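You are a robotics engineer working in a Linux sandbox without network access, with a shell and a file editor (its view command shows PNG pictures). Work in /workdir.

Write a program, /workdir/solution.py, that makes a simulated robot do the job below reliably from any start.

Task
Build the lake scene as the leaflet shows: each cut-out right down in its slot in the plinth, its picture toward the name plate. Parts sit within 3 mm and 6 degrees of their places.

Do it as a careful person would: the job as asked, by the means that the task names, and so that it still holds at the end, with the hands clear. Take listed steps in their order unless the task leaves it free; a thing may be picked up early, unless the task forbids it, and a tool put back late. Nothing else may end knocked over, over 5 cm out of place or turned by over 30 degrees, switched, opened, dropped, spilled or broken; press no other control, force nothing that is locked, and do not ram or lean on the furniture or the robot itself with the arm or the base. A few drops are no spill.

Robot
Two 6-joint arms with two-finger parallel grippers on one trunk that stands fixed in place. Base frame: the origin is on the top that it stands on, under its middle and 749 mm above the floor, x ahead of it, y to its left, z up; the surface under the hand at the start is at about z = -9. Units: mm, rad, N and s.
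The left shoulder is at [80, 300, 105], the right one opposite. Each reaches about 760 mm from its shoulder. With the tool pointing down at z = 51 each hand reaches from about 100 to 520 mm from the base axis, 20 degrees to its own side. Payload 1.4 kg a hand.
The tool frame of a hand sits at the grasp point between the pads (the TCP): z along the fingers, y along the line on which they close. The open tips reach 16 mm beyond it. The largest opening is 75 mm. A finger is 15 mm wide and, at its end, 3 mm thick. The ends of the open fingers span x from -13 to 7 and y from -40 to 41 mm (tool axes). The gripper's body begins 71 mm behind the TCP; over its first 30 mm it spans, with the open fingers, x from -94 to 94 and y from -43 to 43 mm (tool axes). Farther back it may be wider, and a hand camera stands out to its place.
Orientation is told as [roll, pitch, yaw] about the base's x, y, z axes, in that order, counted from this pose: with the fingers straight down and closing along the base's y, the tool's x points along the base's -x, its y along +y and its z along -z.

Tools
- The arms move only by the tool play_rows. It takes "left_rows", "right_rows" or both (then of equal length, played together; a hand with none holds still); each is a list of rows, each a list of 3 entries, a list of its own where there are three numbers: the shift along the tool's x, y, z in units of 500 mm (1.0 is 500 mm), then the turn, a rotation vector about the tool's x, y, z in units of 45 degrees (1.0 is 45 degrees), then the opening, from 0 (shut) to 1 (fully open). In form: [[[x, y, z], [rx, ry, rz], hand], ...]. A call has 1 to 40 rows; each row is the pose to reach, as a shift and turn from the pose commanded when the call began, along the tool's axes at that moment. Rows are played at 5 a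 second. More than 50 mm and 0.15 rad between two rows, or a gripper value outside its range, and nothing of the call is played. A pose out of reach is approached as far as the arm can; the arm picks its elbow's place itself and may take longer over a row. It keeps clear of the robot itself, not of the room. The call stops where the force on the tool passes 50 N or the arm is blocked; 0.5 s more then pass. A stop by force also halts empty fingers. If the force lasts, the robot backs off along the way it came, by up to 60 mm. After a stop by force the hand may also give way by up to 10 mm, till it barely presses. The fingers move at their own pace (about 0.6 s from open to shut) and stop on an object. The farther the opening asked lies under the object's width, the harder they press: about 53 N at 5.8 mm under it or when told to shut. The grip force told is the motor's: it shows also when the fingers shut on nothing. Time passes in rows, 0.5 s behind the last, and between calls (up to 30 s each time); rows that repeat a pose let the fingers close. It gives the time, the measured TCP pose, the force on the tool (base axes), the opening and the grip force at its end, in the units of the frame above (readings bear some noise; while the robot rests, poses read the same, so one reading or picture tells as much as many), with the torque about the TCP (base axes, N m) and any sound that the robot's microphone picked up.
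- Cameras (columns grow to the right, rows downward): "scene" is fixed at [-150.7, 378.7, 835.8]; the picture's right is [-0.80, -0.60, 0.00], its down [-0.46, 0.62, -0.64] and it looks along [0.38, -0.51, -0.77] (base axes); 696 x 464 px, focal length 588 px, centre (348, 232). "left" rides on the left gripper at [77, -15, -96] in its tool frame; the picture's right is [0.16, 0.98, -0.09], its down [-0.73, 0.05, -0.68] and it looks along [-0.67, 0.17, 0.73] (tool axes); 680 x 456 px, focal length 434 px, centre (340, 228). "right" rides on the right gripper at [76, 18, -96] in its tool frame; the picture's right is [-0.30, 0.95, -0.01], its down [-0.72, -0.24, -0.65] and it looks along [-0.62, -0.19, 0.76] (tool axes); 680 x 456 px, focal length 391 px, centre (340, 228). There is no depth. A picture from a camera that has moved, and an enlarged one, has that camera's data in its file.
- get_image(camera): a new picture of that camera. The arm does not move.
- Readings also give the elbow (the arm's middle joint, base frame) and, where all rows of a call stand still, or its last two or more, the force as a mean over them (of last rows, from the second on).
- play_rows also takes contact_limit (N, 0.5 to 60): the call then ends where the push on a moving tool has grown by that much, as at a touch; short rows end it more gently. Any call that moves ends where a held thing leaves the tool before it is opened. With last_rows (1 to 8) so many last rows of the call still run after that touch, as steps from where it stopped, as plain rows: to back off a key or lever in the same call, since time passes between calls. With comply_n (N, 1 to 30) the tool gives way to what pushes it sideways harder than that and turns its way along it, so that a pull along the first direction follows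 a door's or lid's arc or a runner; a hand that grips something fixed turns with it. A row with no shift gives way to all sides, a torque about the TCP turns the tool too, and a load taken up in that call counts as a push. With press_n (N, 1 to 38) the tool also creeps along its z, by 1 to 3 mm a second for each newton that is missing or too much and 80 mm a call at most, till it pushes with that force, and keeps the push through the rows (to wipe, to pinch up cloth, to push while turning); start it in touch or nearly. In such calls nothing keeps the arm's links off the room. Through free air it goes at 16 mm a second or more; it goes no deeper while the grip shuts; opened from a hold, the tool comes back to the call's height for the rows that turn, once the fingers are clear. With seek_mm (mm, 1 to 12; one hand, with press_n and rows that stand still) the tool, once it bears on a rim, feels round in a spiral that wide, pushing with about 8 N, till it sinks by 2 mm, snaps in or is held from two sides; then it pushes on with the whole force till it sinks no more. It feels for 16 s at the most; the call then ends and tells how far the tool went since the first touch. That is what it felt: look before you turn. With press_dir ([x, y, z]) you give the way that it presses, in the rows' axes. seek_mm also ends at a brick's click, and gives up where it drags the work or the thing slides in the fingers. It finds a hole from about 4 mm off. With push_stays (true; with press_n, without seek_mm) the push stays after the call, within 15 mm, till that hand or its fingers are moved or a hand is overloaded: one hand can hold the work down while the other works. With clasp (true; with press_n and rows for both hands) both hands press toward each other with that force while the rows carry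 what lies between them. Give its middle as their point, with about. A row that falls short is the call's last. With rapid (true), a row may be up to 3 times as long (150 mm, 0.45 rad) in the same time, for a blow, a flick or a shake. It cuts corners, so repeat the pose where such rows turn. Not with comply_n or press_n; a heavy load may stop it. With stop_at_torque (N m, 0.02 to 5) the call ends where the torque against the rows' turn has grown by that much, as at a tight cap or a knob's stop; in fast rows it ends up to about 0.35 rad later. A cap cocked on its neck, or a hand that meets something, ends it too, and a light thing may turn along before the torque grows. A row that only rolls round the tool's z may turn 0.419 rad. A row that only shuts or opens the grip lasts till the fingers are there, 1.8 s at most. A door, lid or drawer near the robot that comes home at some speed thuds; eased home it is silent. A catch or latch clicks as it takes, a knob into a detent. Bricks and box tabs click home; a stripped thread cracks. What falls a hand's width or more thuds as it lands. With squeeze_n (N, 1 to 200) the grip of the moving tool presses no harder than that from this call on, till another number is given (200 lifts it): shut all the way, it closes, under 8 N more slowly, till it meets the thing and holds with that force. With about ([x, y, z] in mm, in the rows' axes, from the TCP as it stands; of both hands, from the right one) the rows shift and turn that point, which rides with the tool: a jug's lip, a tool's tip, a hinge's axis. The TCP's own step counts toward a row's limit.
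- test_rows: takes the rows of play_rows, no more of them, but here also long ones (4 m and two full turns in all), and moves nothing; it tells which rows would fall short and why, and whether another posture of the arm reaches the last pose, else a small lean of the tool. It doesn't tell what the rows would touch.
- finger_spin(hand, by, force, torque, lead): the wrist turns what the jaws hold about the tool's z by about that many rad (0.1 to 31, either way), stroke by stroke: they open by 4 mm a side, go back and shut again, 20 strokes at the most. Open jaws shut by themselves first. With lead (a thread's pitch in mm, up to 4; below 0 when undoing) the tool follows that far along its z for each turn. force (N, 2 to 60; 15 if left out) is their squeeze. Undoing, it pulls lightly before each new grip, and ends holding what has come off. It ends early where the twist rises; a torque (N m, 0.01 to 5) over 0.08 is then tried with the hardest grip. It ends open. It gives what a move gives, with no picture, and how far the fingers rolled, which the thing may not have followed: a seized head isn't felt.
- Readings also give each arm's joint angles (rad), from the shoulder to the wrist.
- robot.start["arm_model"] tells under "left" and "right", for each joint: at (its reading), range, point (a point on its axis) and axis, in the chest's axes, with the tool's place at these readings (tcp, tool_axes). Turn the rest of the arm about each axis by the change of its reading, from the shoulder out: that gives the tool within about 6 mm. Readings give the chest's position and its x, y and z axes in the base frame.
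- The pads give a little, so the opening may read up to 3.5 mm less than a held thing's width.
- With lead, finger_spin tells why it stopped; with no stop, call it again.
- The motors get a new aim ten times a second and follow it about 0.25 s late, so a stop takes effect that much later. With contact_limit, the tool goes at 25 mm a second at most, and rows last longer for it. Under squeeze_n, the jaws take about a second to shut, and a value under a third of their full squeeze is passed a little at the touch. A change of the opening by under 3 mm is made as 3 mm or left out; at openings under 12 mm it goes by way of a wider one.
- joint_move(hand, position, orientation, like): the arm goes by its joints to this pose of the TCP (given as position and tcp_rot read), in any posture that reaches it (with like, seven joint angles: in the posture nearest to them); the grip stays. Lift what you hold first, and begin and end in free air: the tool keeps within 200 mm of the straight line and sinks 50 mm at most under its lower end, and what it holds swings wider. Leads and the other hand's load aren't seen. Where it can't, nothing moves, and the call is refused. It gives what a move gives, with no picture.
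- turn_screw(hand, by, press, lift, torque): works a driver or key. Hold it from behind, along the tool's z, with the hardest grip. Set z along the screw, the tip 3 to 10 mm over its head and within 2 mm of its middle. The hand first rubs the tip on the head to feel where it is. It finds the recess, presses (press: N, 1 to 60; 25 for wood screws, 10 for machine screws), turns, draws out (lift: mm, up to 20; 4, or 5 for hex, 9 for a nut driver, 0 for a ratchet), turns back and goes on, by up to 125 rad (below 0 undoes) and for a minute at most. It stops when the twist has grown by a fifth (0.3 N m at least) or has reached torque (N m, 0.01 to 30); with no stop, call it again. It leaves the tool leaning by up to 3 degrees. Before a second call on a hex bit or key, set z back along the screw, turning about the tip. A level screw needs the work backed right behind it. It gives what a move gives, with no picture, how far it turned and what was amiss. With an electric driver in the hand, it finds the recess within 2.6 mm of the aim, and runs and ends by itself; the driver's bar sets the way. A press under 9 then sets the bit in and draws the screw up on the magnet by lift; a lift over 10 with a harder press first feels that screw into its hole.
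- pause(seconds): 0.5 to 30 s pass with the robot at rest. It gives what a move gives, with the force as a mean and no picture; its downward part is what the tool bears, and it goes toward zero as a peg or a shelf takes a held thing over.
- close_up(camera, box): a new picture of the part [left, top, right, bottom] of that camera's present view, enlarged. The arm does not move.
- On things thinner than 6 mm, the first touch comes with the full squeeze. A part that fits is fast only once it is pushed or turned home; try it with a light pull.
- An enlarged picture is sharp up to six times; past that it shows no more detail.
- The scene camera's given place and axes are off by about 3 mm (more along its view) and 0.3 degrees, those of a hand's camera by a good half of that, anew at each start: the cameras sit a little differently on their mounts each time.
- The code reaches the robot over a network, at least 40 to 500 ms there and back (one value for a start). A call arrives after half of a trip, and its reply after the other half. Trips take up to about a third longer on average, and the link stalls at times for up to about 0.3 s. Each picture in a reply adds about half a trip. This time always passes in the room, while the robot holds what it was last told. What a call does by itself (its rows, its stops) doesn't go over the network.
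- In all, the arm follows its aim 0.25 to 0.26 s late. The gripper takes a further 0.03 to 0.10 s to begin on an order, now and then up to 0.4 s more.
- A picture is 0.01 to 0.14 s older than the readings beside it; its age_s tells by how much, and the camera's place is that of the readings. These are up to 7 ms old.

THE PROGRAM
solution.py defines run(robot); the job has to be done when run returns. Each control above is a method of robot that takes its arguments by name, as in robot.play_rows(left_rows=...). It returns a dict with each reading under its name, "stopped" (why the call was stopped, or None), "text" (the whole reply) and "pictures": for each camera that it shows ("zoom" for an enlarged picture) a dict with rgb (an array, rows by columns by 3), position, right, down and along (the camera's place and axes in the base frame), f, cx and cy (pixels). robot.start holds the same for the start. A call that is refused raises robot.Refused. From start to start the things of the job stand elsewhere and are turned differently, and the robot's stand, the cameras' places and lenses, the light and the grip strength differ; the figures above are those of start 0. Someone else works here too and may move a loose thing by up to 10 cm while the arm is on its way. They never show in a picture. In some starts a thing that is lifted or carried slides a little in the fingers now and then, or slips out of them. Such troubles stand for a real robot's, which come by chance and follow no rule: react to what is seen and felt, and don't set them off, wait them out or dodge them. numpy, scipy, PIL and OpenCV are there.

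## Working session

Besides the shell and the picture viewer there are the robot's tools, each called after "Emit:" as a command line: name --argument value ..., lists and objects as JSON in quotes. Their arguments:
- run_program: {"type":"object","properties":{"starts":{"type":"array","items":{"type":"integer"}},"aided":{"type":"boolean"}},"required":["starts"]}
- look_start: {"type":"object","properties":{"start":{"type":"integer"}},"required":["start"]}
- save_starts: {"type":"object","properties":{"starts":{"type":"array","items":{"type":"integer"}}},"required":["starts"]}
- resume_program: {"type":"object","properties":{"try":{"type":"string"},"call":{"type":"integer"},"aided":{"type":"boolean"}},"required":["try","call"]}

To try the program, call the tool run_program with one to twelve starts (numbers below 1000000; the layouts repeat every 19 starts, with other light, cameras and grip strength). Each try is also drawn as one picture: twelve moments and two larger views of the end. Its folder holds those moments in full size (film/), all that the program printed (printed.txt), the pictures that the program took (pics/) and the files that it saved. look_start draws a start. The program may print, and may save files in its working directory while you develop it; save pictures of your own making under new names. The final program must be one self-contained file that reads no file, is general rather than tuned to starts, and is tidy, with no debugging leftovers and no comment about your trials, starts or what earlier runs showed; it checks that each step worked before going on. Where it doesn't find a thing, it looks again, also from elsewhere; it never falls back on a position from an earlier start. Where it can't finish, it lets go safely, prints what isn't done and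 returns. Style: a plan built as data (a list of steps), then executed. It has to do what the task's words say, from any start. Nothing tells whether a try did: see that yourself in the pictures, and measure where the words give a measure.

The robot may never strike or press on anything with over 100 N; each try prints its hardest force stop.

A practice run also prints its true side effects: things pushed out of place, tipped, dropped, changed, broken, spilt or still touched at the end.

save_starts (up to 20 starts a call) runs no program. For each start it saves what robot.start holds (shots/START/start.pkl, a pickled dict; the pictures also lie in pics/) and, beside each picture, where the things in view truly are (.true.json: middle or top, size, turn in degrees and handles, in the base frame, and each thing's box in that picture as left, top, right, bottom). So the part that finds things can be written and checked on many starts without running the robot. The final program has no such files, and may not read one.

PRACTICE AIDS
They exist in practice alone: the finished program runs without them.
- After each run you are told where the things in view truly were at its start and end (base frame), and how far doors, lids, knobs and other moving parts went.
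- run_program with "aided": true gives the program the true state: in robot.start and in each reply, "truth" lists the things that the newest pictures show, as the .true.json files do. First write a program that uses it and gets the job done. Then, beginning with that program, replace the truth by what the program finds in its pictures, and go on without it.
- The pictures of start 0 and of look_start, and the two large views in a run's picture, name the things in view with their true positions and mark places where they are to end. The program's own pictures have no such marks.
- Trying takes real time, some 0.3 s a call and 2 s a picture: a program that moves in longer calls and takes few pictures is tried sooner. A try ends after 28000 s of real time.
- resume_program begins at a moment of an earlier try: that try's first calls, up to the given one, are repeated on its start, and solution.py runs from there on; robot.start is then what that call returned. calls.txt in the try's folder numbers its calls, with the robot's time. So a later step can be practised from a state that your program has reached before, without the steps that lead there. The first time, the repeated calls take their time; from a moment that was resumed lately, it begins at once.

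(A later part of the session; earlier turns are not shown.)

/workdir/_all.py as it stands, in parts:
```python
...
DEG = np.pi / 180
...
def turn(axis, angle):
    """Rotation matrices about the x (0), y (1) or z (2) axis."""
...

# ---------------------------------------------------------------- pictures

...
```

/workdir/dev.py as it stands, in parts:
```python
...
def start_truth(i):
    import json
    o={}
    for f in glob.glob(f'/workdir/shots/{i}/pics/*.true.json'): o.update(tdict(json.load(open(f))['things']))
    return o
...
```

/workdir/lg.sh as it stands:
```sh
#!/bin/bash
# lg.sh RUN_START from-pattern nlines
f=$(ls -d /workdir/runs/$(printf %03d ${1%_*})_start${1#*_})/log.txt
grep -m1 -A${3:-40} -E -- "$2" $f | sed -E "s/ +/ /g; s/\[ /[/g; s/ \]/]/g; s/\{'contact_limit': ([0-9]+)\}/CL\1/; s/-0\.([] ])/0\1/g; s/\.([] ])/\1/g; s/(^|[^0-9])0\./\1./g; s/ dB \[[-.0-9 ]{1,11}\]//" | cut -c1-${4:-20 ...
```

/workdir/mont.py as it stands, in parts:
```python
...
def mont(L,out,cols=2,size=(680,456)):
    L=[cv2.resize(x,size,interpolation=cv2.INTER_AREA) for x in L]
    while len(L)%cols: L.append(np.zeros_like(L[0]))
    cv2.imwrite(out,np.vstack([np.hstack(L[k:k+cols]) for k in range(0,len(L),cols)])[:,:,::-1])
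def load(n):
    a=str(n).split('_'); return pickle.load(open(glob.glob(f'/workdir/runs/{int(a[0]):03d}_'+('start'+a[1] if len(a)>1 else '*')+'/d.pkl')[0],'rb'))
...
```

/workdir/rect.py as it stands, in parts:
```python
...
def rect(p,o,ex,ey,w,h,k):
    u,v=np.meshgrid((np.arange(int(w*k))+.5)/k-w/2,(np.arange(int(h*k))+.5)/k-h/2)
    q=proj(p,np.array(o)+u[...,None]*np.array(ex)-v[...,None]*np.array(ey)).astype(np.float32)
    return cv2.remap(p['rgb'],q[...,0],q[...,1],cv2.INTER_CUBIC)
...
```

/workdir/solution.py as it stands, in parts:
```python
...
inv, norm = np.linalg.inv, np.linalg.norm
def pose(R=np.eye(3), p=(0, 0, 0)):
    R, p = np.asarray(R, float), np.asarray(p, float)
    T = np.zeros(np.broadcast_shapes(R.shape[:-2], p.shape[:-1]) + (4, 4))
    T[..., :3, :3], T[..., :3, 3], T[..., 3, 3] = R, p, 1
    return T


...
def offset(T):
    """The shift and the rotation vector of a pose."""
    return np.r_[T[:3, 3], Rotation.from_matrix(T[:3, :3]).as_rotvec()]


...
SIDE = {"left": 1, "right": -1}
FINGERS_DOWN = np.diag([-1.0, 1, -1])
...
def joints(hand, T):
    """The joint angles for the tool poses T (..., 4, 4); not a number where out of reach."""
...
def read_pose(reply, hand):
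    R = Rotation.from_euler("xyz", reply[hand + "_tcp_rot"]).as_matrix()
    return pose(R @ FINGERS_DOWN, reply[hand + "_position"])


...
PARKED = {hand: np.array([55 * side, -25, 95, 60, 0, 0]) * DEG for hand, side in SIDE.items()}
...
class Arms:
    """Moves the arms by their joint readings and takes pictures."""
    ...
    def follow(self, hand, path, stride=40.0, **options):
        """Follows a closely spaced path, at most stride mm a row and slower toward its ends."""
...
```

```bash
cd /workdir && ls runs shots | head -80; ls runs/011_start22 runs/011_start22/pics | head -60; cat mont.py; python3 -c "
from dev import *
tr=start_truth(0)
for k,v in tr.items(): print(k,v)
"
```

```text
runs:
002_start10
003_start10
004_start10
005_start5
006_start13
006_start4
006_start6
006_start7
007_start5
008_start13
008_start6
009_start0
009_start16
010_start0
011_start22
011_start25
011_start28
011_start31
011_start33
011_start36
012_start5
013_start5
014_start5
015_start5

shots:
0
1
10
11
12
13
14
15
16
17
18
19
2
3
4
5
6
7
8
9
runs/011_start22:
calls.txt
d.pkl
film
film.png
pics
printed.txt
solution.py

runs/011_start22/pics:
000_left.json
000_left.png
000_right.json
000_right.png
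000_scene.json
000_scene.png
007_scene.json
007_scene.png
008_right.json
008_right.png
012_right.json
012_right.png
014_right.json
014_right.png
018_right.json
018_right.png
021_right.json
021_right.png
025_right.json
025_right.png
027_left.json
027_left.png
031_left.json
031_left.png
034_left.json
034_left.png
038_left.json
038_left.png
040_left.json
040_left.png
044_left.json
044_left.png
import sys,pickle,cv2,numpy as np,glob
def mont(L,out,cols=2,size=(680,456)):
    L=[cv2.resize(x,size,interpolation=cv2.INTER_AREA) for x in L]
    while len(L)%cols: L.append(np.zeros_like(L[0]))
    cv2.imwrite(out,np.vstack([np.hstack(L[k:k+cols]) for k in range(0,len(L),cols)])[:,:,::-1])
def load(n):
    a=str(n).split('_'); return pickle.load(open(glob.glob(f'/workdir/runs/{int(a[0]):03d}_'+('start'+a[1] if len(a)>1 else '*')+'/d.pkl')[0],'rb'))
if __name__=='__main__':
    P=load(sys.argv[1])['pics']
    idx=[int(a) for a in sys.argv[3:]] or range(len(P))
    L=[]
    for i in idx:
        im=P[i]['rgb'].copy();cv2.putText(im,f"{i} {P[i]['cam']} {P[i]['tag']}",(5,20),0,.6,(255,255,0),2);L.append(im)
    mont(L,f'pics/{sys.argv[2]}.png',2 if len(L)<=6 else 3,(680,456) if len(L)<=6 else (510,342))
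plinth {'name': 'slotted plinth', 'centre': [229.0, -66.0, 12.0], 'size': [182.0, 145.0, 25.0], 'yaw': -27.0, 'tilt': 0, 'foot_top_z': [0.0, 25.0]}
sky {'name': 'sky cut-out', 'centre': [351.0, -268.0, 63.0], 'size': [164.0, 2.0, 120.0], 'yaw': -85.0, 'tilt': 2, 'foot_top_z': [3.0, 123.0]}
mountain {'name': 'mountain cut-out', 'centre': [305.0, -272.0, 49.0], 'size': [164.0, 2.0, 90.0], 'yaw': 95.0, 'tilt': 0, 'foot_top_z': [3.0, 94.0]}
hill {'name': 'hill cut-out', 'centre': [309.0, 167.0, 33.0], 'size': [164.0, 2.0, 58.0], 'yaw': 95.0, 'tilt': 0, 'foot_top_z': [3.0, 62.0]}
maple {'name': 'maple cut-out', 'centre': [270.0, 119.0, 53.0], 'size': [53.0, 2.0, 98.0], 'yaw': -85.0, 'tilt': 2, 'foot_top_z': [3.0, 102.0]}
pine {'name': 'pine cut-out', 'centre': [260.0, 210.0, 48.0], 'size': [37.0, 2.0, 90.0], 'yaw': 95.0, 'tilt': 1, 'foot_top_z': [3.0, 94.0]}
lake {'name': 'lake cut-out', 'centre': [220.0, 159.0, 20.0], 'size': [164.0, 2.0, 34.0], 'yaw': 95.0, 'tilt': 0, 'foot_top_z': [3.0, 37.0]}
boat {'name': 'boat cut-out', 'centre': [212.0, -239.0, 37.0], 'size': [47.0, 2.0, 68.0], 'yaw': 95.0, 'tilt': 0, 'foot_top_z': [3.0, 71.0]}
swan {'name': 'swan cut-out', 'centre': [171.0, 198.0, 28.0], 'size': [47.0, 2.0, 49.0], 'yaw': -85.0, 'tilt': 1, 'foot_top_z': [3.0, 53.0]}
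reed {'name': 'reed cut-out', 'centre': [265.0, -323.0, 28.0], 'size': [43.0, 2.0, 49.0], 'yaw': 95.0, 'tilt': 0, 'foot_top_z': [3.0, 53.0]}
tent {'name': 'tent cut-out', 'centre': [179.0, 113.0, 23.0], 'size': [48.0, 2.0, 40.0], 'yaw': 95.0, 'tilt': 0, 'foot_top_z': [3.0, 43.0]}
lake scene leaflet {'name': 'lake scene leaflet', 'centre': [535.0, -71.0, 121.0], 'size': [410.0, 188.0, 259.0], 'yaw': -78.0, 'tilt': 0, 'foot_top_z': [-9.0, 250.0], 'box': [0, 115, 90, 263]}
board {'name': 'lake scene work board', 'centre': [262.0, -57.0, 2.0], 'size': [623.0, 186.0, 22.0], 'yaw': -85.0, 'tilt': 0, 'foot_top_z': [-9.0, 14.0]}
```

View /workdir/start0/pics/000_scene.png

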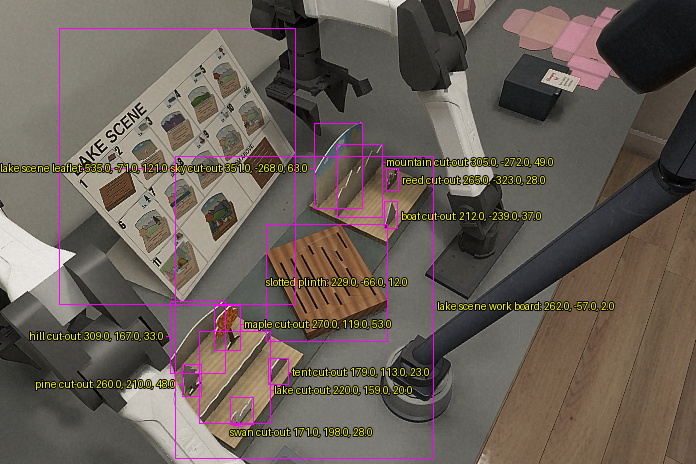

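```bash
cd /workdir && python3 -c "
import cv2,glob,numpy as np
L=[cv2.imread(f) for f in sorted(glob.glob('runs/011_*/pics/007_scene.png'))]
print([x.shape for x in L])
from mont import mont
mont([x[:,:,::-1] for x in L],'pics/m1.png',3,(600,400))
"
```

```text
[(464, 696, 3), (464, 696, 3), (464, 696, 3), (464, 696, 3), (464, 696, 3), (464, 696, 3)]
```

View /workdir/pics/m1.png

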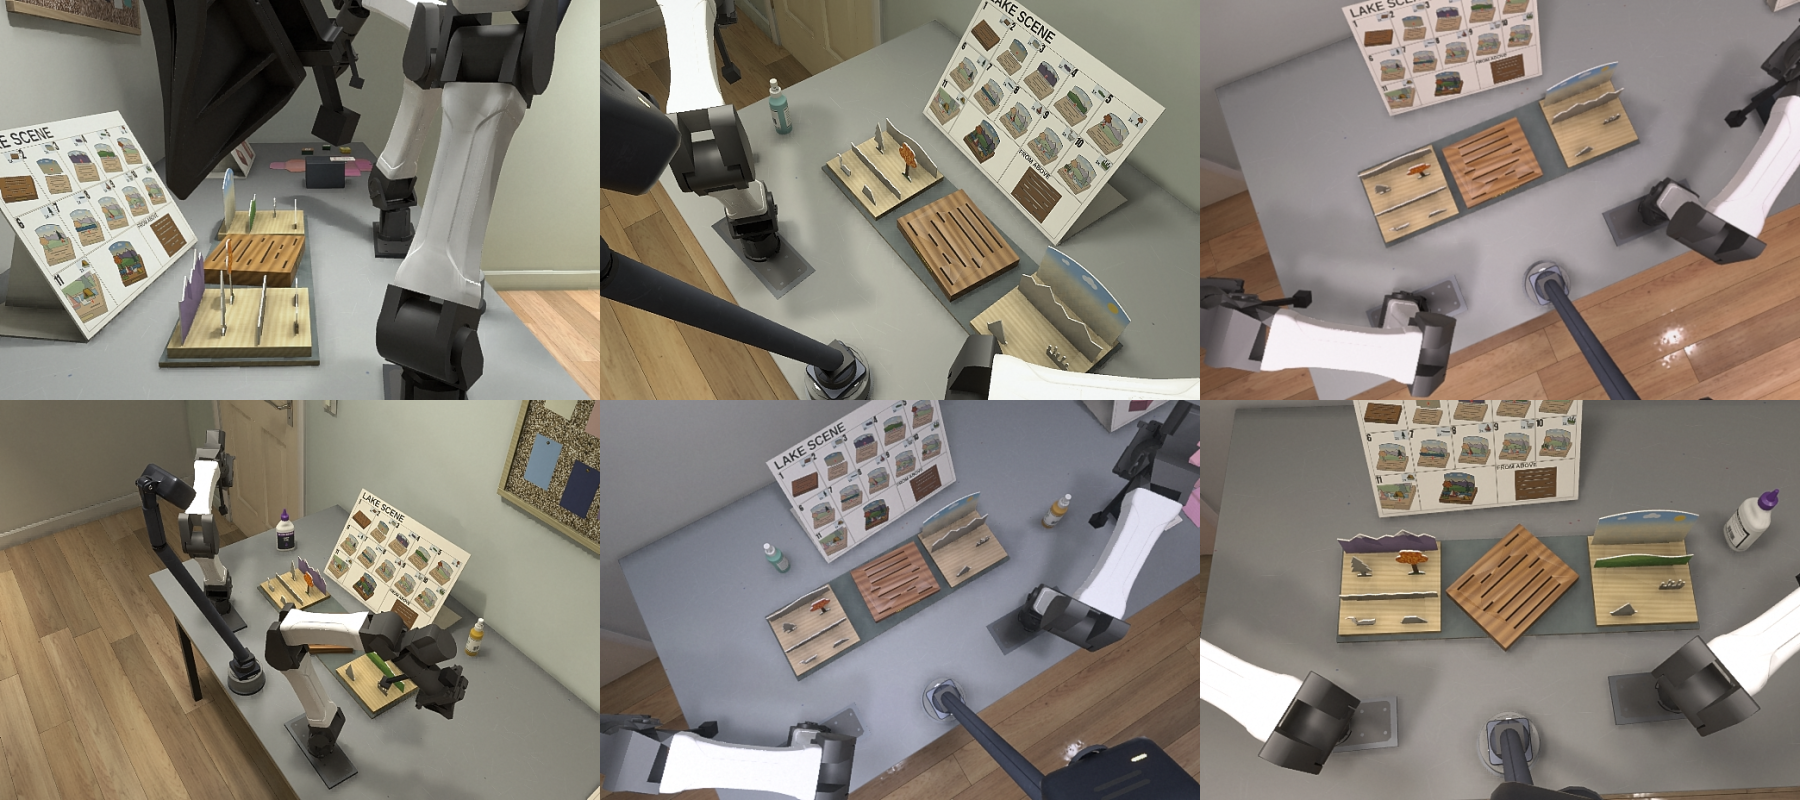

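```bash
cd /workdir && python3 -c "
from dev import *
d=load('11_22');print(d.keys());print([(p['cam'],p['tag']) for p in d['pics']])
for i in range(19):
    tr=start_truth(i);print(i,tr.get('lake scene leaflet'))
"; cat runs/011_start22/calls.txt | cut -c1-150 | head -12; cat rect.py | head -30
```

```text
dict_keys(['pics', 'truth'])
[('right', 'top'), ('right', 'top'), ('right', 'rack'), ('right', 'rack'), ('right', 'rack'), ('left', 'top'), ('left', 'top'), ('left', 'rack'), ('left', 'rack'), ('left', 'rack')]
0 {'name': 'lake scene leaflet', 'centre': [535.0, -71.0, 121.0], 'size': [410.0, 188.0, 259.0], 'yaw': -78.0, 'tilt': 0, 'foot_top_z': [-9.0, 250.0], 'box': [0, 115, 90, 263]}
1 {'name': 'lake scene leaflet', 'centre': [548.0, 57.0, 119.0], 'size': [388.0, 178.0, 245.0], 'yaw': -97.0, 'tilt': 0, 'foot_top_z': [-4.0, 241.0], 'box': [0, 116, 247, 456]}
2 {'name': 'lake scene leaflet', 'centre': [596.0, -91.0, 124.0], 'size': [416.0, 191.0, 263.0], 'yaw': -77.0, 'tilt': 0, 'foot_top_z': [-8.0, 255.0], 'box': [0, 164, 73, 305]}
3 {'name': 'lake scene leaflet', 'centre': [557.0, -45.0, 125.0], 'size': [413.0, 189.0, 261.0], 'yaw': -93.0, 'tilt': 0, 'foot_top_z': [-5.0, 256.0], 'box': [0, 131, 99, 334]}
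4 {'name': 'lake scene leaflet', 'centre': [558.0, 2.0, 136.0], 'size': [441.0, 202.0, 278.0], 'yaw': -103.0, 'tilt': 0, 'foot_top_z': [-3.0, 276.0], 'box': [0, 94, 237, 456]}
5 {'name': 'lake scene leaflet', 'centre': [586.0, -81.0, 136.0], 'size': [449.0, 206.0, 284.0], 'yaw': -100.0, 'tilt': 0, 'foot_top_z': [-6.0, 278.0], 'box': [0, 162, 110, 456]}
6 {'name': 'lake scene leaflet', 'centre': [597.0, 114.0, 137.0], 'size': [435.0, 199.0, 275.0], 'yaw': -100.0, 'tilt': 0, 'foot_top_z': [0.0, 274.0], 'box': [0, 123, 347, 456]}
7 {'name': 'lake scene leaflet', 'centre': [566.0, -114.0, 125.0], 'size': [420.0, 193.0, 265.0], 'yaw': -91.0, 'tilt': 0, 'foot_top_z': [-8.0, 257.0], 'box': [0, 57, 76, 253]}
8 {'name': 'lake scene leaflet', 'centre': [585.0, -47.0, 130.0], 'size': [438.0, 201.0, 277.0], 'yaw': -91.0, 'tilt': 0, 'foot_top_z': [-9.0, 268.0], 'box': [0, 154, 180, 456]}
9 {'name': 'lake scene leaflet', 'centre': [585.0, -10.0, 117.0], 'size': [390.0, 179.0, 246.0], 'yaw': -97.0, 'tilt': 0, 'foot_top_z': [-6.0, 240.0], 'box': [0, 160, 148, 456]}
10 {'name': 'lake scene leaflet', 'centre': [569.0, -58.0, 135.0], 'size': [430.0, 197.0, 272.0], 'yaw': -88.0, 'tilt': 0, 'foot_top_z': [-1.0, 271.0], 'box': [0, 138, 125, 454]}
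11 {'name': 'lake scene leaflet', 'centre': [559.0, 27.0, 116.0], 'size': [395.0, 181.0, 250.0], 'yaw': -83.0, 'tilt': 0, 'foot_top_z': [-9.0, 241.0], 'box': [0, 149, 250, 456]}
12 {'name': 'lake scene leaflet', 'centre': [579.0, 70.0, 133.0], 'size': [450.0, 206.0, 284.0], 'yaw': -83.0, 'tilt': 0, 'foot_top_z': [-9.0, 275.0], 'box': [0, 136, 309, 456]}
13 {'name': 'lake scene leaflet', 'centre': [573.0, -5.0, 129.0], 'size': [419.0, 192.0, 265.0], 'yaw': -110.0, 'tilt': 0, 'foot_top_z': [-3.0, 261.0], 'box': [0, 217, 164, 456]}
14 {'name': 'lake scene leaflet', 'centre': [570.0, -119.0, 133.0], 'size': [428.0, 196.0, 270.0], 'yaw': -84.0, 'tilt': 0, 'foot_top_z': [-2.0, 269.0], 'box': [0, 191, 64, 309]}
15 {'name': 'lake scene leaflet', 'centre': [545.0, -99.0, 128.0], 'size': [422.0, 194.0, 267.0], 'yaw': -101.0, 'tilt': 0, 'foot_top_z': [-5.0, 262.0], 'box': [0, 146, 62, 304]}
16 {'name': 'lake scene leaflet', 'centre': [537.0, -284.0, 132.0], 'size': [438.0, 201.0, 276.0], 'yaw': -99.0, 'tilt': 0, 'foot_top_z': [-7.0, 270.0]}
17 {'name': 'lake scene leaflet', 'centre': [555.0, 14.0, 120.0], 'size': [400.0, 183.0, 253.0], 'yaw': -89.0, 'tilt': 0, 'foot_top_z': [-6.0, 247.0], 'box': [0, 143, 228, 456]}
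18 {'name': 'lake scene leaflet', 'centre': [541.0, -95.0, 117.0], 'size': [389.0, 178.0, 245.0], 'yaw': -92.0, 'tilt': 0, 'foot_top_z': [-6.0, 239.0], 'box': [0, 110, 62, 283]}
1 2.2 s play_rows
2 5.4 s play_rows
3 7.5 s play_rows
4 10.8 s play_rows
5 10.8 s get_image
6 11.0 s get_image
7 14.2 s play_rows
8 17.4 s play_rows
9 17.5 s get_image
10 21.2 s play_rows
11 21.3 s get_image
12 24.4 s play_rows
from mont import *
def camR(p): return np.array([p['right'],p['down'],p['along']]).T
def proj(p,X):
    c=(np.asarray(X)-p['position'])@camR(p); return np.stack([p['cx']+p['f']*c[...,0]/c[...,2],p['cy']+p['f']*c[...,1]/c[...,2]],-1)-.5
def rect(p,o,ex,ey,w,h,k):
    u,v=np.meshgrid((np.arange(int(w*k))+.5)/k-w/2,(np.arange(int(h*k))+.5)/k-h/2)
    q=proj(p,np.array(o)+u[...,None]*np.array(ex)-v[...,None]*np.array(ey)).astype(np.float32)
    return cv2.remap(p['rgb'],q[...,0],q[...,1],cv2.INTER_CUBIC)
def grid(im,w,h,k,st=10):
    im=im.copy();o=im.copy()
    for x in range(-int(w/2/st)*st,int(w/2)+1,st):
        cv2.line(o,(int((x+w/2)*k),0),(int((x+w/2)*k),im.shape[0]),(0,255,255),1);cv2.putText(im,str(x),(int((x+w/2)*k),12),0,.4,(255,255,0),1);cv2.putText(o,str(x),(int((x+w/2)*k),12),0,.4,(255,255,0),1)
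    for y in range(-int(h/2/st)*st,int(h/2)+1,st):
        cv2.line(o,(0,int((h/2-y)*k)),(im.shape[1],int((h/2-y)*k)),(0,255,255),1);cv2.putText(im,str(y),(0,int((h/2-y)*k)),0,.4,(255,255,0),1);cv2.putText(o,str(y),(0,int((h/2-y)*k)),0,.4,(255,255,0),1)
    return cv2.addWeighted(im,.75,o,.25,0)
```

```bash
cd /workdir && cat > t_leaf.py <<'E'
from dev import *
from rect import rect
o=[]
for i in range(19):
    tr=start_truth(i)['lake scene leaflet'];st=pickle.load(open(f'shots/{i}/start.pkl','rb'))
    W,D,H=tr['size'];R=turn(2,tr['yaw']*DEG);a=25*DEG
    ey=R@np.array([0,np.sin(a),np.cos(a)]);L=H/np.cos(a)
    c=np.array(tr['centre'])+R@np.array([0,-D/2,-H/2])+ey*L/2
    p=dict(st['pictures']['scene']);p['position']=np.array(p['position'])
    im=rect(p,c,R[:,0],ey,W*1.05,L*1.05,480/W/1.05);cv2.putText(im,str(i),(400,30),0,.8,(255,0,0),2);o.append(im)
mont(o,'pics/m1.png',4,(480,335))
E
python3 t_leaf.py
```

```text
(no output)
```

View /workdir/pics/m1.png

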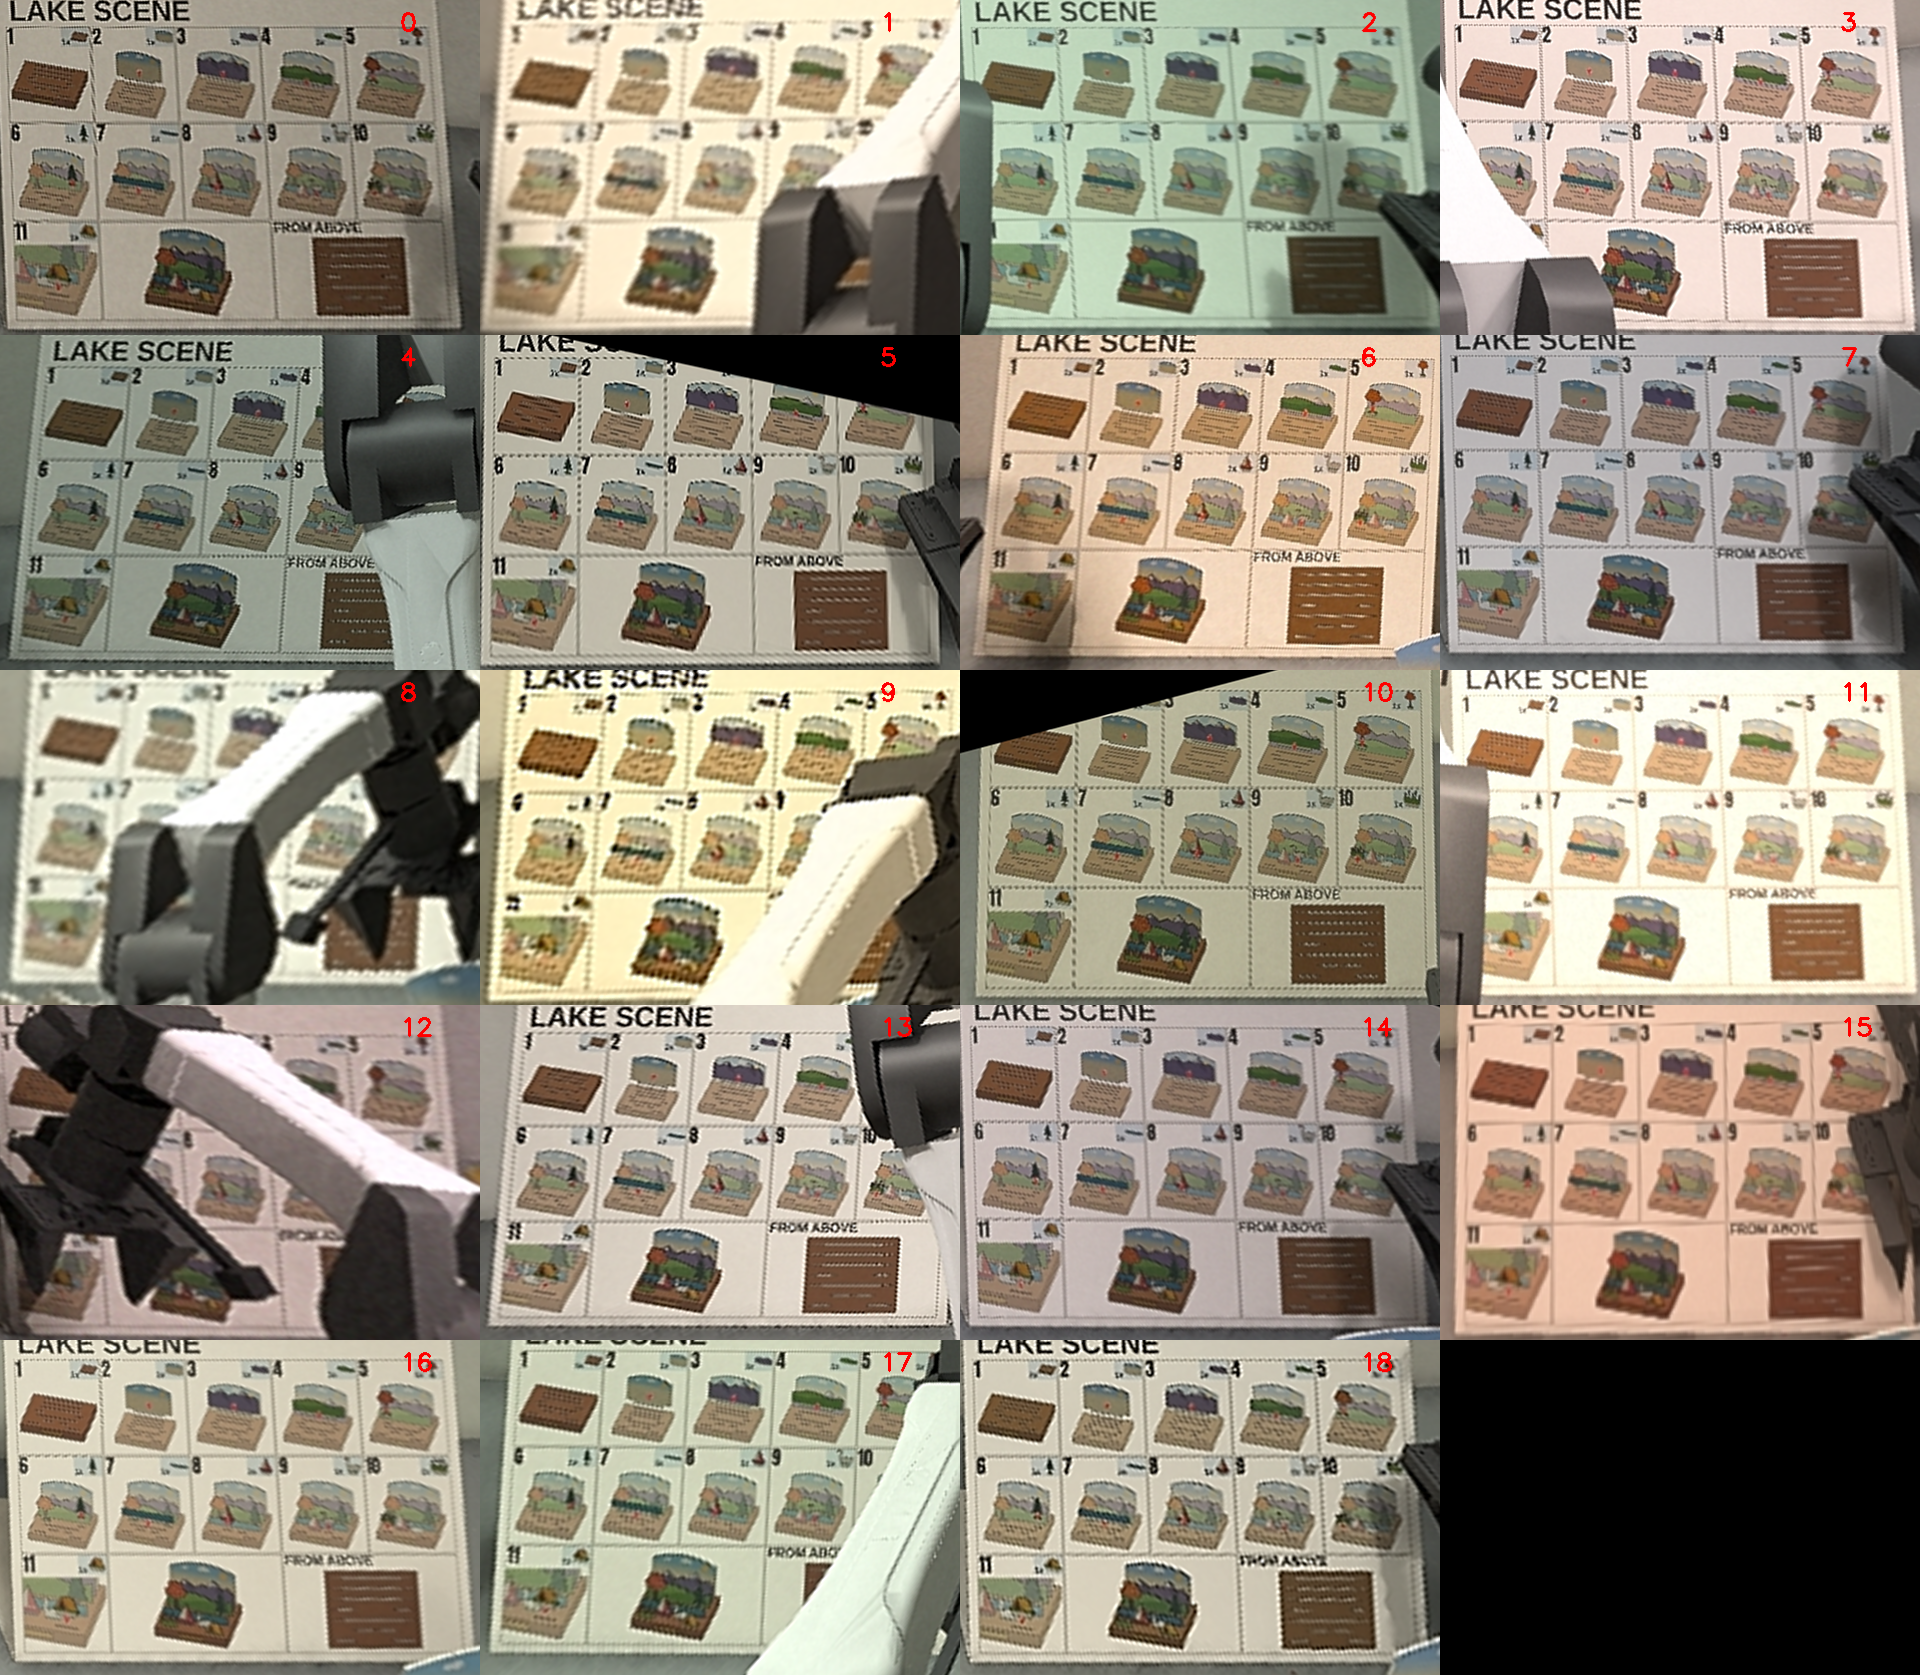

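```bash
cd /workdir && cat src/e6.py; ./lg.sh 14_5 '== place sky' 45 190
```

```text
np.set_printoptions(precision=2,suppress=True,linewidth=200)
def dbg_play(*a): pass
def run(robot):
    A=Arms(robot);rng=np.random.default_rng(0);f=open('log.txt','w')
    for h in SIDE:
        q=A.q[h];A.follow(h,np.linspace(q,q-[0,28*DEG,0,0,0,0],30));A.opening[h]=0
        A.follow(h,np.linspace(A.q[h],PARKED[h],60))
    for h in SIDE:
        T0=pose(turn(2,-SIDE[h]*.5)@FINGERS_DOWN,(280,-60,140))
        A.follow(h,np.linspace(A.q[h],joints(h,T0)-[0,.3,0,0,0,0],60));A.follow(h,np.linspace(A.q[h],joints(h,T0),60))
        for mode in('one','hop','hopall','ring'):
            E=[];D=[];Q=[]
            for k in range(10):
                T=shift(*rng.normal(0,.7,3))@T0@nudge([0,0,0,*rng.normal(0,.2*DEG,3)]);q=joints(h,T);d=joints(h,shift(z=6)@T)-q
                if mode=='hopall': d=np.where(abs(d)<.6*DEG,np.where(d<-.1*DEG,-1,1)*.6*DEG,d)
                if mode=='ring': d=np.where(d<-.1*DEG,-1,1)*.4*DEG
                path=q+np.outer(dict(one=[0],hop=[1,1,.6,.3,0],hopall=[1,1,.6,.3,0],ring=[1,1,-.7,-.7,.45,.45,-.25,-.25,0])[mode],d)
                A.play(h,path);e=offset(inv(T)@forward(h,A.q[h]))/[1,1,1,DEG,DEG,DEG]
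                if k%2:
                    A.reply=robot.pause(seconds=.5);q2=joints(h,read_pose(A.reply,h));D.append(offset(inv(forward(h,A.q[h]))@forward(h,q2))/[1,1,1,DEG,DEG,DEG]);A.q[h]=q2
                if k: E.append(e);Q.append((A.q[h]-q)/DEG)
            print(h,mode,'rms',np.sqrt(np.mean(np.square(E),0)),'q',np.sqrt(np.mean(np.square(Q),0)),'creep',np.sqrt(np.mean(np.square(D),0))[:3],file=f)
        A.follow(h,np.linspace(A.q[h],joints(h,T0)-[0,.3,0,0,0,0],60));A.follow(h,np.linspace(A.q[h],PARKED[h],60))
== place sky right Seat(holder='plinth', x=0, y=63, facing=1)
 c38 r n18 t85 lag [.2 .5 .5 0 -.2 -.2] F [0 -1.1 1.1] w .9 
 L12 c39 boar:.83/142 hill:.84/86 plin:.94/27 sky:.96/40 | grip [1.5 -.4 .7 -.2 -.8 -.1] dP [0 .2 .1]
 c40 r n6 t87 lag [-.1 -1.3 .8 .2 .1 .1] F [-3 -1.8 -2.4] w .9 
 L13 c41 boar:.91/166 boat:.92/32 hill:.76/70 plin:.89/126 reed:.70/55 sky:.91/39 | grip [2 -.5 1.1 -.3 -1.1 -.1] at [-.1 1.1 24.6 .1 -.3 -.1] dP [-.1 -.1 0]
 c42 r n2 t88 lag [.2 -.2 -1.1 .2 .4 .1] F [1.8 1.1 1] w .9 
 c43 r n1 t89 lag [-.2 .7 -.3 -.2 -.1 .2] F [.9 -.5 1.2] w .9 
 c44 r n1 t90 lag [0 .8 -.3 -.2 -.1 .1] F [1.1 1 .9] w .9 
 c45 r n1 t91 lag [.2 -.3 .5 0 0 -.2] F [-.9 -.2 -.2] w .9 
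 c46 r n1 t92 lag [-.4 -.4 .7 .1 0 -.1] F [-2 -.9 -2.1] w .9 
 c47 r n1 t93 lag [-.7 -.1 -.2 -.1 0 -.1] F [-.4 -.5 -1.9] w .9 
 L14 c48 boar:.92/164 boat:.94/34 hill:.80/72 plin:.89/131 reed:.71/58 sky:.94/38 | grip [2.3 -.4 1.5 -.2 -1.2 -.2] at [.1 .1 16.1 .1 -.2 .2] dP [0 0 0]
 c49 r n4 t94 lag [1.7 .9 .2 .2 .1 .1] F [2.7 .7 1.5] w .9 CL20 
 L15 c50 boar:.90/162 boat:.92/38 hill:.80/73 plin:.86/141 reed:.68/60 sky:.93/24 | grip [2.8 -.4 1.8 -.2 -1.4 -.2] at [2 -.5 5.8 .2 -.3 -.3] dP [0 .3 0]
 c51 r n3 t96 lag [-.9 -.5 -2.7 -.5 -.5 .3] F [2.9 .6 15.1] w .9 CL20 
 L16 c52 boar:.90/156 boat:.92/40 hill:.79/75 plin:.86/136 reed:.67/61 sky:.93/26 | grip [4.7 -.2 2.6 -.1 -2.5 -.2] at [.3 -.7 3.1 -.5 -.4 -.1] dP [.1 -.1 0]
 c53 r n3 t98 lag [2 -1.3 3 .6 .3 -.3] F [0 -.1 1.5] w 6.1 
 L17 c54 boar:.91/150 boat:.91/40 hill:.79/75 plin:.87/142 reed:.69/61 sky:.43/24 dP [-.1 .3 0]
 c55 r n4 t99 lag [-2.5 .7 1.4 -.3 -.3 .2] F [-.3 .1 -2.6] w 6.1 
 L18 c56 boar:.90/156 boat:.93/29 hill:.75/70 plin:.79/133 reed:.69/56 sky:.43/32 dP [.1 0 0]
== pick mountain right Seat(holder='board', x=-235, y=72, facing=1)
 c57 r n18 t104 lag [-.1 2.5 -1.5 -.1 .1 .1] F [-5.9 -4.7 -3.2] w 18.1 
 L19 c58 boar:.93/56 lake:.92/29 mapl:.85/29 moun:.92/60 pine:.87/55 swan:.84/26 dP [-.2 0 .1]
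 c59 r n4 t106 lag [-.8 -.6 .9 -.1 -.1 .1] F [4 3.2 2] w 18.1 
 L20 c60 boar:.94/68 lake:.89/39 mapl:.89/42 moun:.73/53 pine:.80/66 swan:.88/46 dP [-.1 0 0]
 c61 r n1 t107 lag [.7 -.5 0 -.2 .2 .1] F [7.4 7.5 3.5] w 18.1 
 c62 r n7 t109 lag [.9 -.7 -.1 .2 .2 0] F [4.4 4.1 2] w 18.1 CL25 
 L21 c63 boar:.94/71 lake:.89/44 mapl:.89/82 moun:.72/55 pine:.85/67 swan:.86/49 dP [0 0 0]
 c64 r n3 t111 lag [.4 -.5 .8 -.3 0 -.2] F [4 3.6 1.1] w 1.1 
 L22 c65 boar:.95/71 lake:.90/43 mapl:.89/82 moun:.81/27 pine:.84/67 swan:.87/49 dP [0 0 0]
 c66 r n7 t114 lag [-2 .3 -1.1 .1 -.3 -.2] F [-3.8 -5.1 -1.9] w 1.1 
 L23 c67 boar:.89/57 lake:.89/39 mapl:.86/46 moun:.80/44 pine:.81/66 swan:.87/47 | grip [1.4 .1 -.3 -.1 -.7 -.2] dP [0 0 0]
== place mountain right Seat(holder='plinth', x=0, y=42, facing=1)
 c68 r n16 t118 lag [1.1 .2 1.5 0 .5 -.1] F [1.9 2.6 2.4] w 1.1 
 L24 c69 boar:.88/95 hill:.85/29 lake:.68/16 mapl:.76/49 moun:.89/44 plin:.84/137 sky:.78/70 | grip [2.2 .1 -.3 -.1 -1 -.2] dP [-.1 -.4 0]
 c70 r n6 t120 lag [-.8 1.1 -1.2 0 0 .1] F [.9 1.6 .8] w 1.1 
 L25 c71 boar:.92/63 boat:.74/51 hill:.79/53 moun:.87/44 plin:.84/123 reed:.75/68 sky:.71/42 | grip [2.3 .1 -.2 -.1 -.9 -.3] at [.3 -1.4 27.1 -.2 0 -.2] dP [.1 .1 -.1]
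 c72 r n3 t122 lag [.6 -1.6 -1 -.3 .1 0] F [.1 2.8 1.7] w 1.1 
 c73 r n1 t122 lag [-.6 -.6 .7 .1 -.1 0] F [-1.9 -1.9 -4] w 1.1 
 c74 r n1 t123 lag [-.1 1.3 0 0 -.1 -.1] F [-.9 -1.4 -1.9] w 1.1 
 c75 r n1 t124 lag [-.3 -.5 0 0 -.1 0] F [.3 2.1 .5] w 1.1 
 c76 r n1 t125 lag [.5 -.3 -.3 -.1 .3 -.1] F [-1.3 -.6 -2.1] w 1.1 
 c77 r n1 t126 lag [.5 .2 .1 .1 -.1 .3] F [0 -3.2 -2] w 1.1 
 L26 c78 boar:.93/69 boat:.76/52 hill:.77/49 moun:.87/44 plin:.84/133 reed:.73/69 sky:.78/40 | grip [2.8 .1 -.3 -.2 -1.2 -.3] at [1.2 .1 14.5 0 -.3 -.5] dP [-.1 .2 0]
 c79 r n1 t127 lag [-.4 -.4 -.2 0 0 0] F [.6 .9 0] w 1.1 
 c80 r n1 t128 lag [-.4 -.3 -.2 0 0 0] F [1.1 1.7 .5] w 1.1 
```

```bash
cd /workdir && sed -i 's/(280,-60,140)/(260,50*SIDE[h],140)/' src/e6.py && cat p/[a-f]_*.py src/e6.py > solution.py
```

```text
(no output)
```

Emit:
run_program --starts '[5]' --aided true

```text
start 5: the program ran to its end; ended at 212 s after 132 calls; force stops 0; side effects: none; picture: runs/016_start5/film.png
truly, at the start (base frame, mm): slotted plinth middle [271.0, -109.0, 17.0], turned 171.0 degrees; sky cut-out middle [368.0, -327.0, 72.0], turned -95.0 degrees; mountain cut-out middle [410.0, 140.0, 56.0], turned -95.0 degrees; hill cut-out middle [319.0, -323.0, 39.0], turned -95.0 degrees; maple cut-out middle [359.0, 96.0, 60.0], turned -95.0 degrees; pine cut-out middle [366.0, 193.0, 55.0], turned 85.0 degrees; lake cut-out middle [314.0, 149.0, 26.0], turned 85.0 degrees; boat cut-out middle [228.0, -269.0, 44.0], turned 85.0 degrees; swan cut-out middle [271.0, 199.0, 34.0], turned -95.0 degrees; reed cut-out middle [266.0, -368.0, 34.0], turned 85.0 degrees; tent cut-out middle [262.0, 108.0, 29.0], turned 85.0 degrees; lake scene work board middle [316.0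, -87.0, 6.0], turned -95.0 degrees; lake scene leaflet middle [586.0, -81.0, 136.0], turned -100.0 degrees
truly, at the end (base frame, mm): slotted plinth middle [271.0, -109.0, 17.0], turned 171.0 degrees; sky cut-out middle [368.0, -327.0, 72.0], turned -95.0 degrees; mountain cut-out middle [410.0, 140.0, 56.0], turned -95.0 degrees; hill cut-out middle [319.0, -323.0, 39.0], turned -95.0 degrees; maple cut-out middle [359.0, 96.0, 60.0], turned -95.0 degrees; pine cut-out middle [366.0, 193.0, 55.0], turned 85.0 degrees; lake cut-out middle [314.0, 149.0, 26.0], turned 85.0 degrees; boat cut-out middle [228.0, -269.0, 44.0], turned 85.0 degrees; swan cut-out middle [271.0, 199.0, 34.0], turned -95.0 degrees; reed cut-out middle [266.0, -368.0, 34.0], turned 85.0 degrees; tent cut-out middle [262.0, 108.0, 29.0], turned 85.0 degrees; label feeder middle [95.0, -760.0, 32.0], turned -95.0 degrees
```

```bash
cd /workdir && cat runs/016*/log.txt
```

```text
left one rms [0.79 0.51 0.49 0.18 0.16 0.14] q [0.09 0.28 0.39 0.27 0.13 0.13] creep [0.05 0.06 0.06]
left hop rms [0.44 0.64 0.8  0.15 0.16 0.21] q [0.08 0.2  0.39 0.3  0.15 0.16] creep [0.1  0.06 0.09]
left hopall rms [0.5  0.69 0.91 0.16 0.17 0.11] q [0.13 0.26 0.46 0.32 0.17 0.13] creep [0.08 0.06 0.11]
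left ring rms [0.73 0.39 0.52 0.17 0.15 0.11] q [0.09 0.18 0.23 0.17 0.14 0.15] creep [0.02 0.04 0.04]
right one rms [0.85 0.61 0.61 0.19 0.21 0.13] q [0.13 0.23 0.33 0.21 0.19 0.16] creep [0.09 0.13 0.04]
right hop rms [0.84 0.64 1.1  0.17 0.16 0.16] q [0.14 0.23 0.34 0.2  0.18 0.15] creep [0.15 0.05 0.09]
right hopall rms [0.75 0.84 0.76 0.13 0.25 0.19] q [0.21 0.2  0.37 0.37 0.18 0.2 ] creep [0.12 0.16 0.11]
right ring rms [0.41 0.98 0.91 0.22 0.18 0.08] q [0.2  0.21 0.17 0.15 0.17 0.2 ] creep [0.1  0.12 0.04]
```

```bash
cd /workdir && cat > src/e7.py <<'E'
np.set_printoptions(precision=2,suppress=True,linewidth=200)
def dbg_play(*a): pass
def run(robot):
    A=Arms(robot);f=open('log.txt','w')
    for h in SIDE:
        q=A.q[h];A.follow(h,np.linspace(q,q-[0,28*DEG,0,0,0,0],30));A.opening[h]=0
        A.follow(h,np.linspace(A.q[h],PARKED[h],60))
    h='right'
    T0=pose(turn(2,-SIDE[h]*.5)@FINGERS_DOWN,(260,100*SIDE[h],110))
    A.follow(h,np.linspace(A.q[h],joints(h,T0)-[0,.3,0,0,0,0],60));A.follow(h,np.linspace(A.q[h],joints(h,T0),60))
    def go(zs,**k):
        r=robot.play_rows(right_rows=[[[0,0,z/500],[0,0,0],0] for z in zs],**k);return offset(inv(T0)@read_pose(r,h))/[1,1,1,DEG,DEG,DEG]
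    for name,seq,k in(('hold',[[0]]*8,{}),('updown',[[-6],[6]]*8,{}),('updown3',[[-2,-4,-6],[2,4,6]]*8,{}),('updownCL',[[-6],[6]]*8,dict(contact_limit=20)),('updownrest',[[-6]*4,[6]*4]*8,{}),('steps',[[1]]*10,{})):
        E=np.array([go(z,**k) for z in seq])
        print(name,file=f)
        for part in([E] if len(seq)<12 else [E[0::2],E[1::2]]):
            for a in range(3): print('  ','xyz'[a],np.round(part[:,a],1),file=f)
            print('   rot sd',part[:,3:].std(0),file=f)
E
cat p/[a-f]_*.py src/e7.py > solution.py
```

```text
(no output)
```

Emit:
run_program --starts '[5]' --aided true

```text
start 5: the program ran to its end; ended at 103 s after 88 calls; force stops 0; side effects: none; picture: runs/017_start5/film.png
truly, at the start (base frame, mm): slotted plinth middle [271.0, -109.0, 17.0], turned 171.0 degrees; sky cut-out middle [368.0, -327.0, 72.0], turned -95.0 degrees; mountain cut-out middle [410.0, 140.0, 56.0], turned -95.0 degrees; hill cut-out middle [319.0, -323.0, 39.0], turned -95.0 degrees; maple cut-out middle [359.0, 96.0, 60.0], turned -95.0 degrees; pine cut-out middle [366.0, 193.0, 55.0], turned 85.0 degrees; lake cut-out middle [314.0, 149.0, 26.0], turned 85.0 degrees; boat cut-out middle [228.0, -269.0, 44.0], turned 85.0 degrees; swan cut-out middle [271.0, 199.0, 34.0], turned -95.0 degrees; reed cut-out middle [266.0, -368.0, 34.0], turned 85.0 degrees; tent cut-out middle [262.0, 108.0, 29.0], turned 85.0 degrees; lake scene work board middle [316.0, -87.0, 6.0], turned -95.0 degrees; lake scene leaflet middle [586.0, -81.0, 136.0], turned -100.0 degrees
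truly, at the end (base frame, mm): slotted plinth middle [271.0, -109.0, 17.0], turned 171.0 degrees; sky cut-out middle [368.0, -327.0, 72.0], turned -95.0 degrees; mountain cut-out middle [410.0, 140.0, 56.0], turned -95.0 degrees; hill cut-out middle [319.0, -323.0, 39.0], turned -95.0 degrees; maple cut-out middle [359.0, 96.0, 60.0], turned -95.0 degrees; pine cut-out middle [366.0, 193.0, 55.0], turned 85.0 degrees; lake cut-out middle [314.0, 149.0, 26.0], turned 85.0 degrees; boat cut-out middle [228.0, -269.0, 44.0], turned 85.0 degrees; swan cut-out middle [271.0, 199.0, 34.0], turned -95.0 degrees; tent cut-out middle [262.0, 108.0, 29.0], turned 85.0 degrees; lake scene work board middle [316.0, -87.0, 6.0], turned -95.0 degrees; lake scene leaflet middle [586.0, -81.0, 136.0], turned -100.0 degrees
```

```bash
cd /workdir && cat runs/017*/log.txt
```

```text
hold
   x [0.7 0.7 0.7 0.7 0.7 0.7 0.7 0.7]
   y [-0.6 -0.6 -0.6 -0.6 -0.6 -0.6 -0.6 -0.6]
   z [-0.4 -0.4 -0.4 -0.4 -0.4 -0.4 -0.4 -0.4]
   rot sd [0. 0. 0.]
updown
   x [0.8 1.6 1.  1.  0.4 0.5 0.6 0.8]
   y [-0.5  0.3 -0.8 -1.2 -0.3  0.1 -0.8 -0.4]
   z [-5.4 -6.2 -6.3 -5.4 -5.3 -5.6 -4.8 -5.5]
   rot sd [0.   0.03 0.07]
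   x [1.8 2.1 1.1 1.1 1.3 1.2 1.5 0.8]
   y [-0.5 -1.2 -1.1 -1.1  0.  -0.6 -0.7  0.1]
   z [-0.9 -1.7 -1.8  0.2  0.   0.4 -0.7 -1.6]
   rot sd [0.   0.07 0.07]
updown3
   x [ 0.7  0.8  0.8 -0.3  0.4 -0.6  0.8  0.3]
   y [-0.3  0.2 -0.4 -0.1  0.2 -0.2 -1.  -0.4]
   z [-4.6 -5.  -4.9 -5.6 -4.7 -4.7 -5.3 -5.6]
   rot sd [0.   0.05 0.03]
   x [0.9 1.6 1.4 1.2 0.3 1.9 1.2 2.9]
   y [-0.9 -0.7 -0.4  0.2 -0.5 -0.8 -0.7 -1.1]
   z [-0.3  0.6  0.1 -0.8 -0.1  0.1 -0.8  0.1]
   rot sd [0.06 0.09 0.04]
updownCL
   x [0.4 0.6 1.9 2.  1.6 1.3 0.4 0.1]
   y [-1.6 -1.3 -0.9 -2.  -1.  -1.3 -1.1 -1.4]
   z [-6.6 -5.8 -5.6 -5.2 -5.  -5.4 -6.1 -5.6]
   rot sd [0.02 0.05 0.08]
   x [0.1 2.5 2.6 2.1 2.6 2.3 0.8 0.8]
   y [-1.3 -1.4 -1.6 -0.9 -1.2 -2.1 -1.2 -1.2]
   z [-1.5  0.2 -0.5 -0.7  0.  -0.2  0.  -0.4]
   rot sd [0.04 0.06 0.06]
updownrest
   x [ 1.2  0.1  0.5 -0.1  0.   0.2  0.3  0.2]
   y [-0.5 -0.4 -0.2 -0.2 -0.7 -0.7 -0.8 -0.7]
   z [-5.4 -6.  -4.2 -5.7 -4.9 -6.3 -5.8 -5. ]
   rot sd [0.   0.05 0.06]
   x [ 1.8  1.4  0.6 -0.1  0.7  1.3  1.8  1.8]
   y [-0.3 -0.5 -0.6 -0.5 -1.1 -1.3 -0.8 -1.2]
   z [-0.4 -0.4  0.1 -1.1 -0.9 -0.9  0.1 -0.3]
   rot sd [0.05 0.07 0.06]
steps
   x [1.9 0.9 0.6 1.4 1.5 1.  1.6 2.1 2.8 2.1]
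   y [-0.7 -0.9 -0.6 -0.8 -0.7 -0.6 -0.9 -1.  -1.3 -0.9]
   z [1.1 1.9 3.5 4.7 5.9 6.4 7.3 8.5 9.6 9.7]
   rot sd [0.06 0.1  0.02]
```

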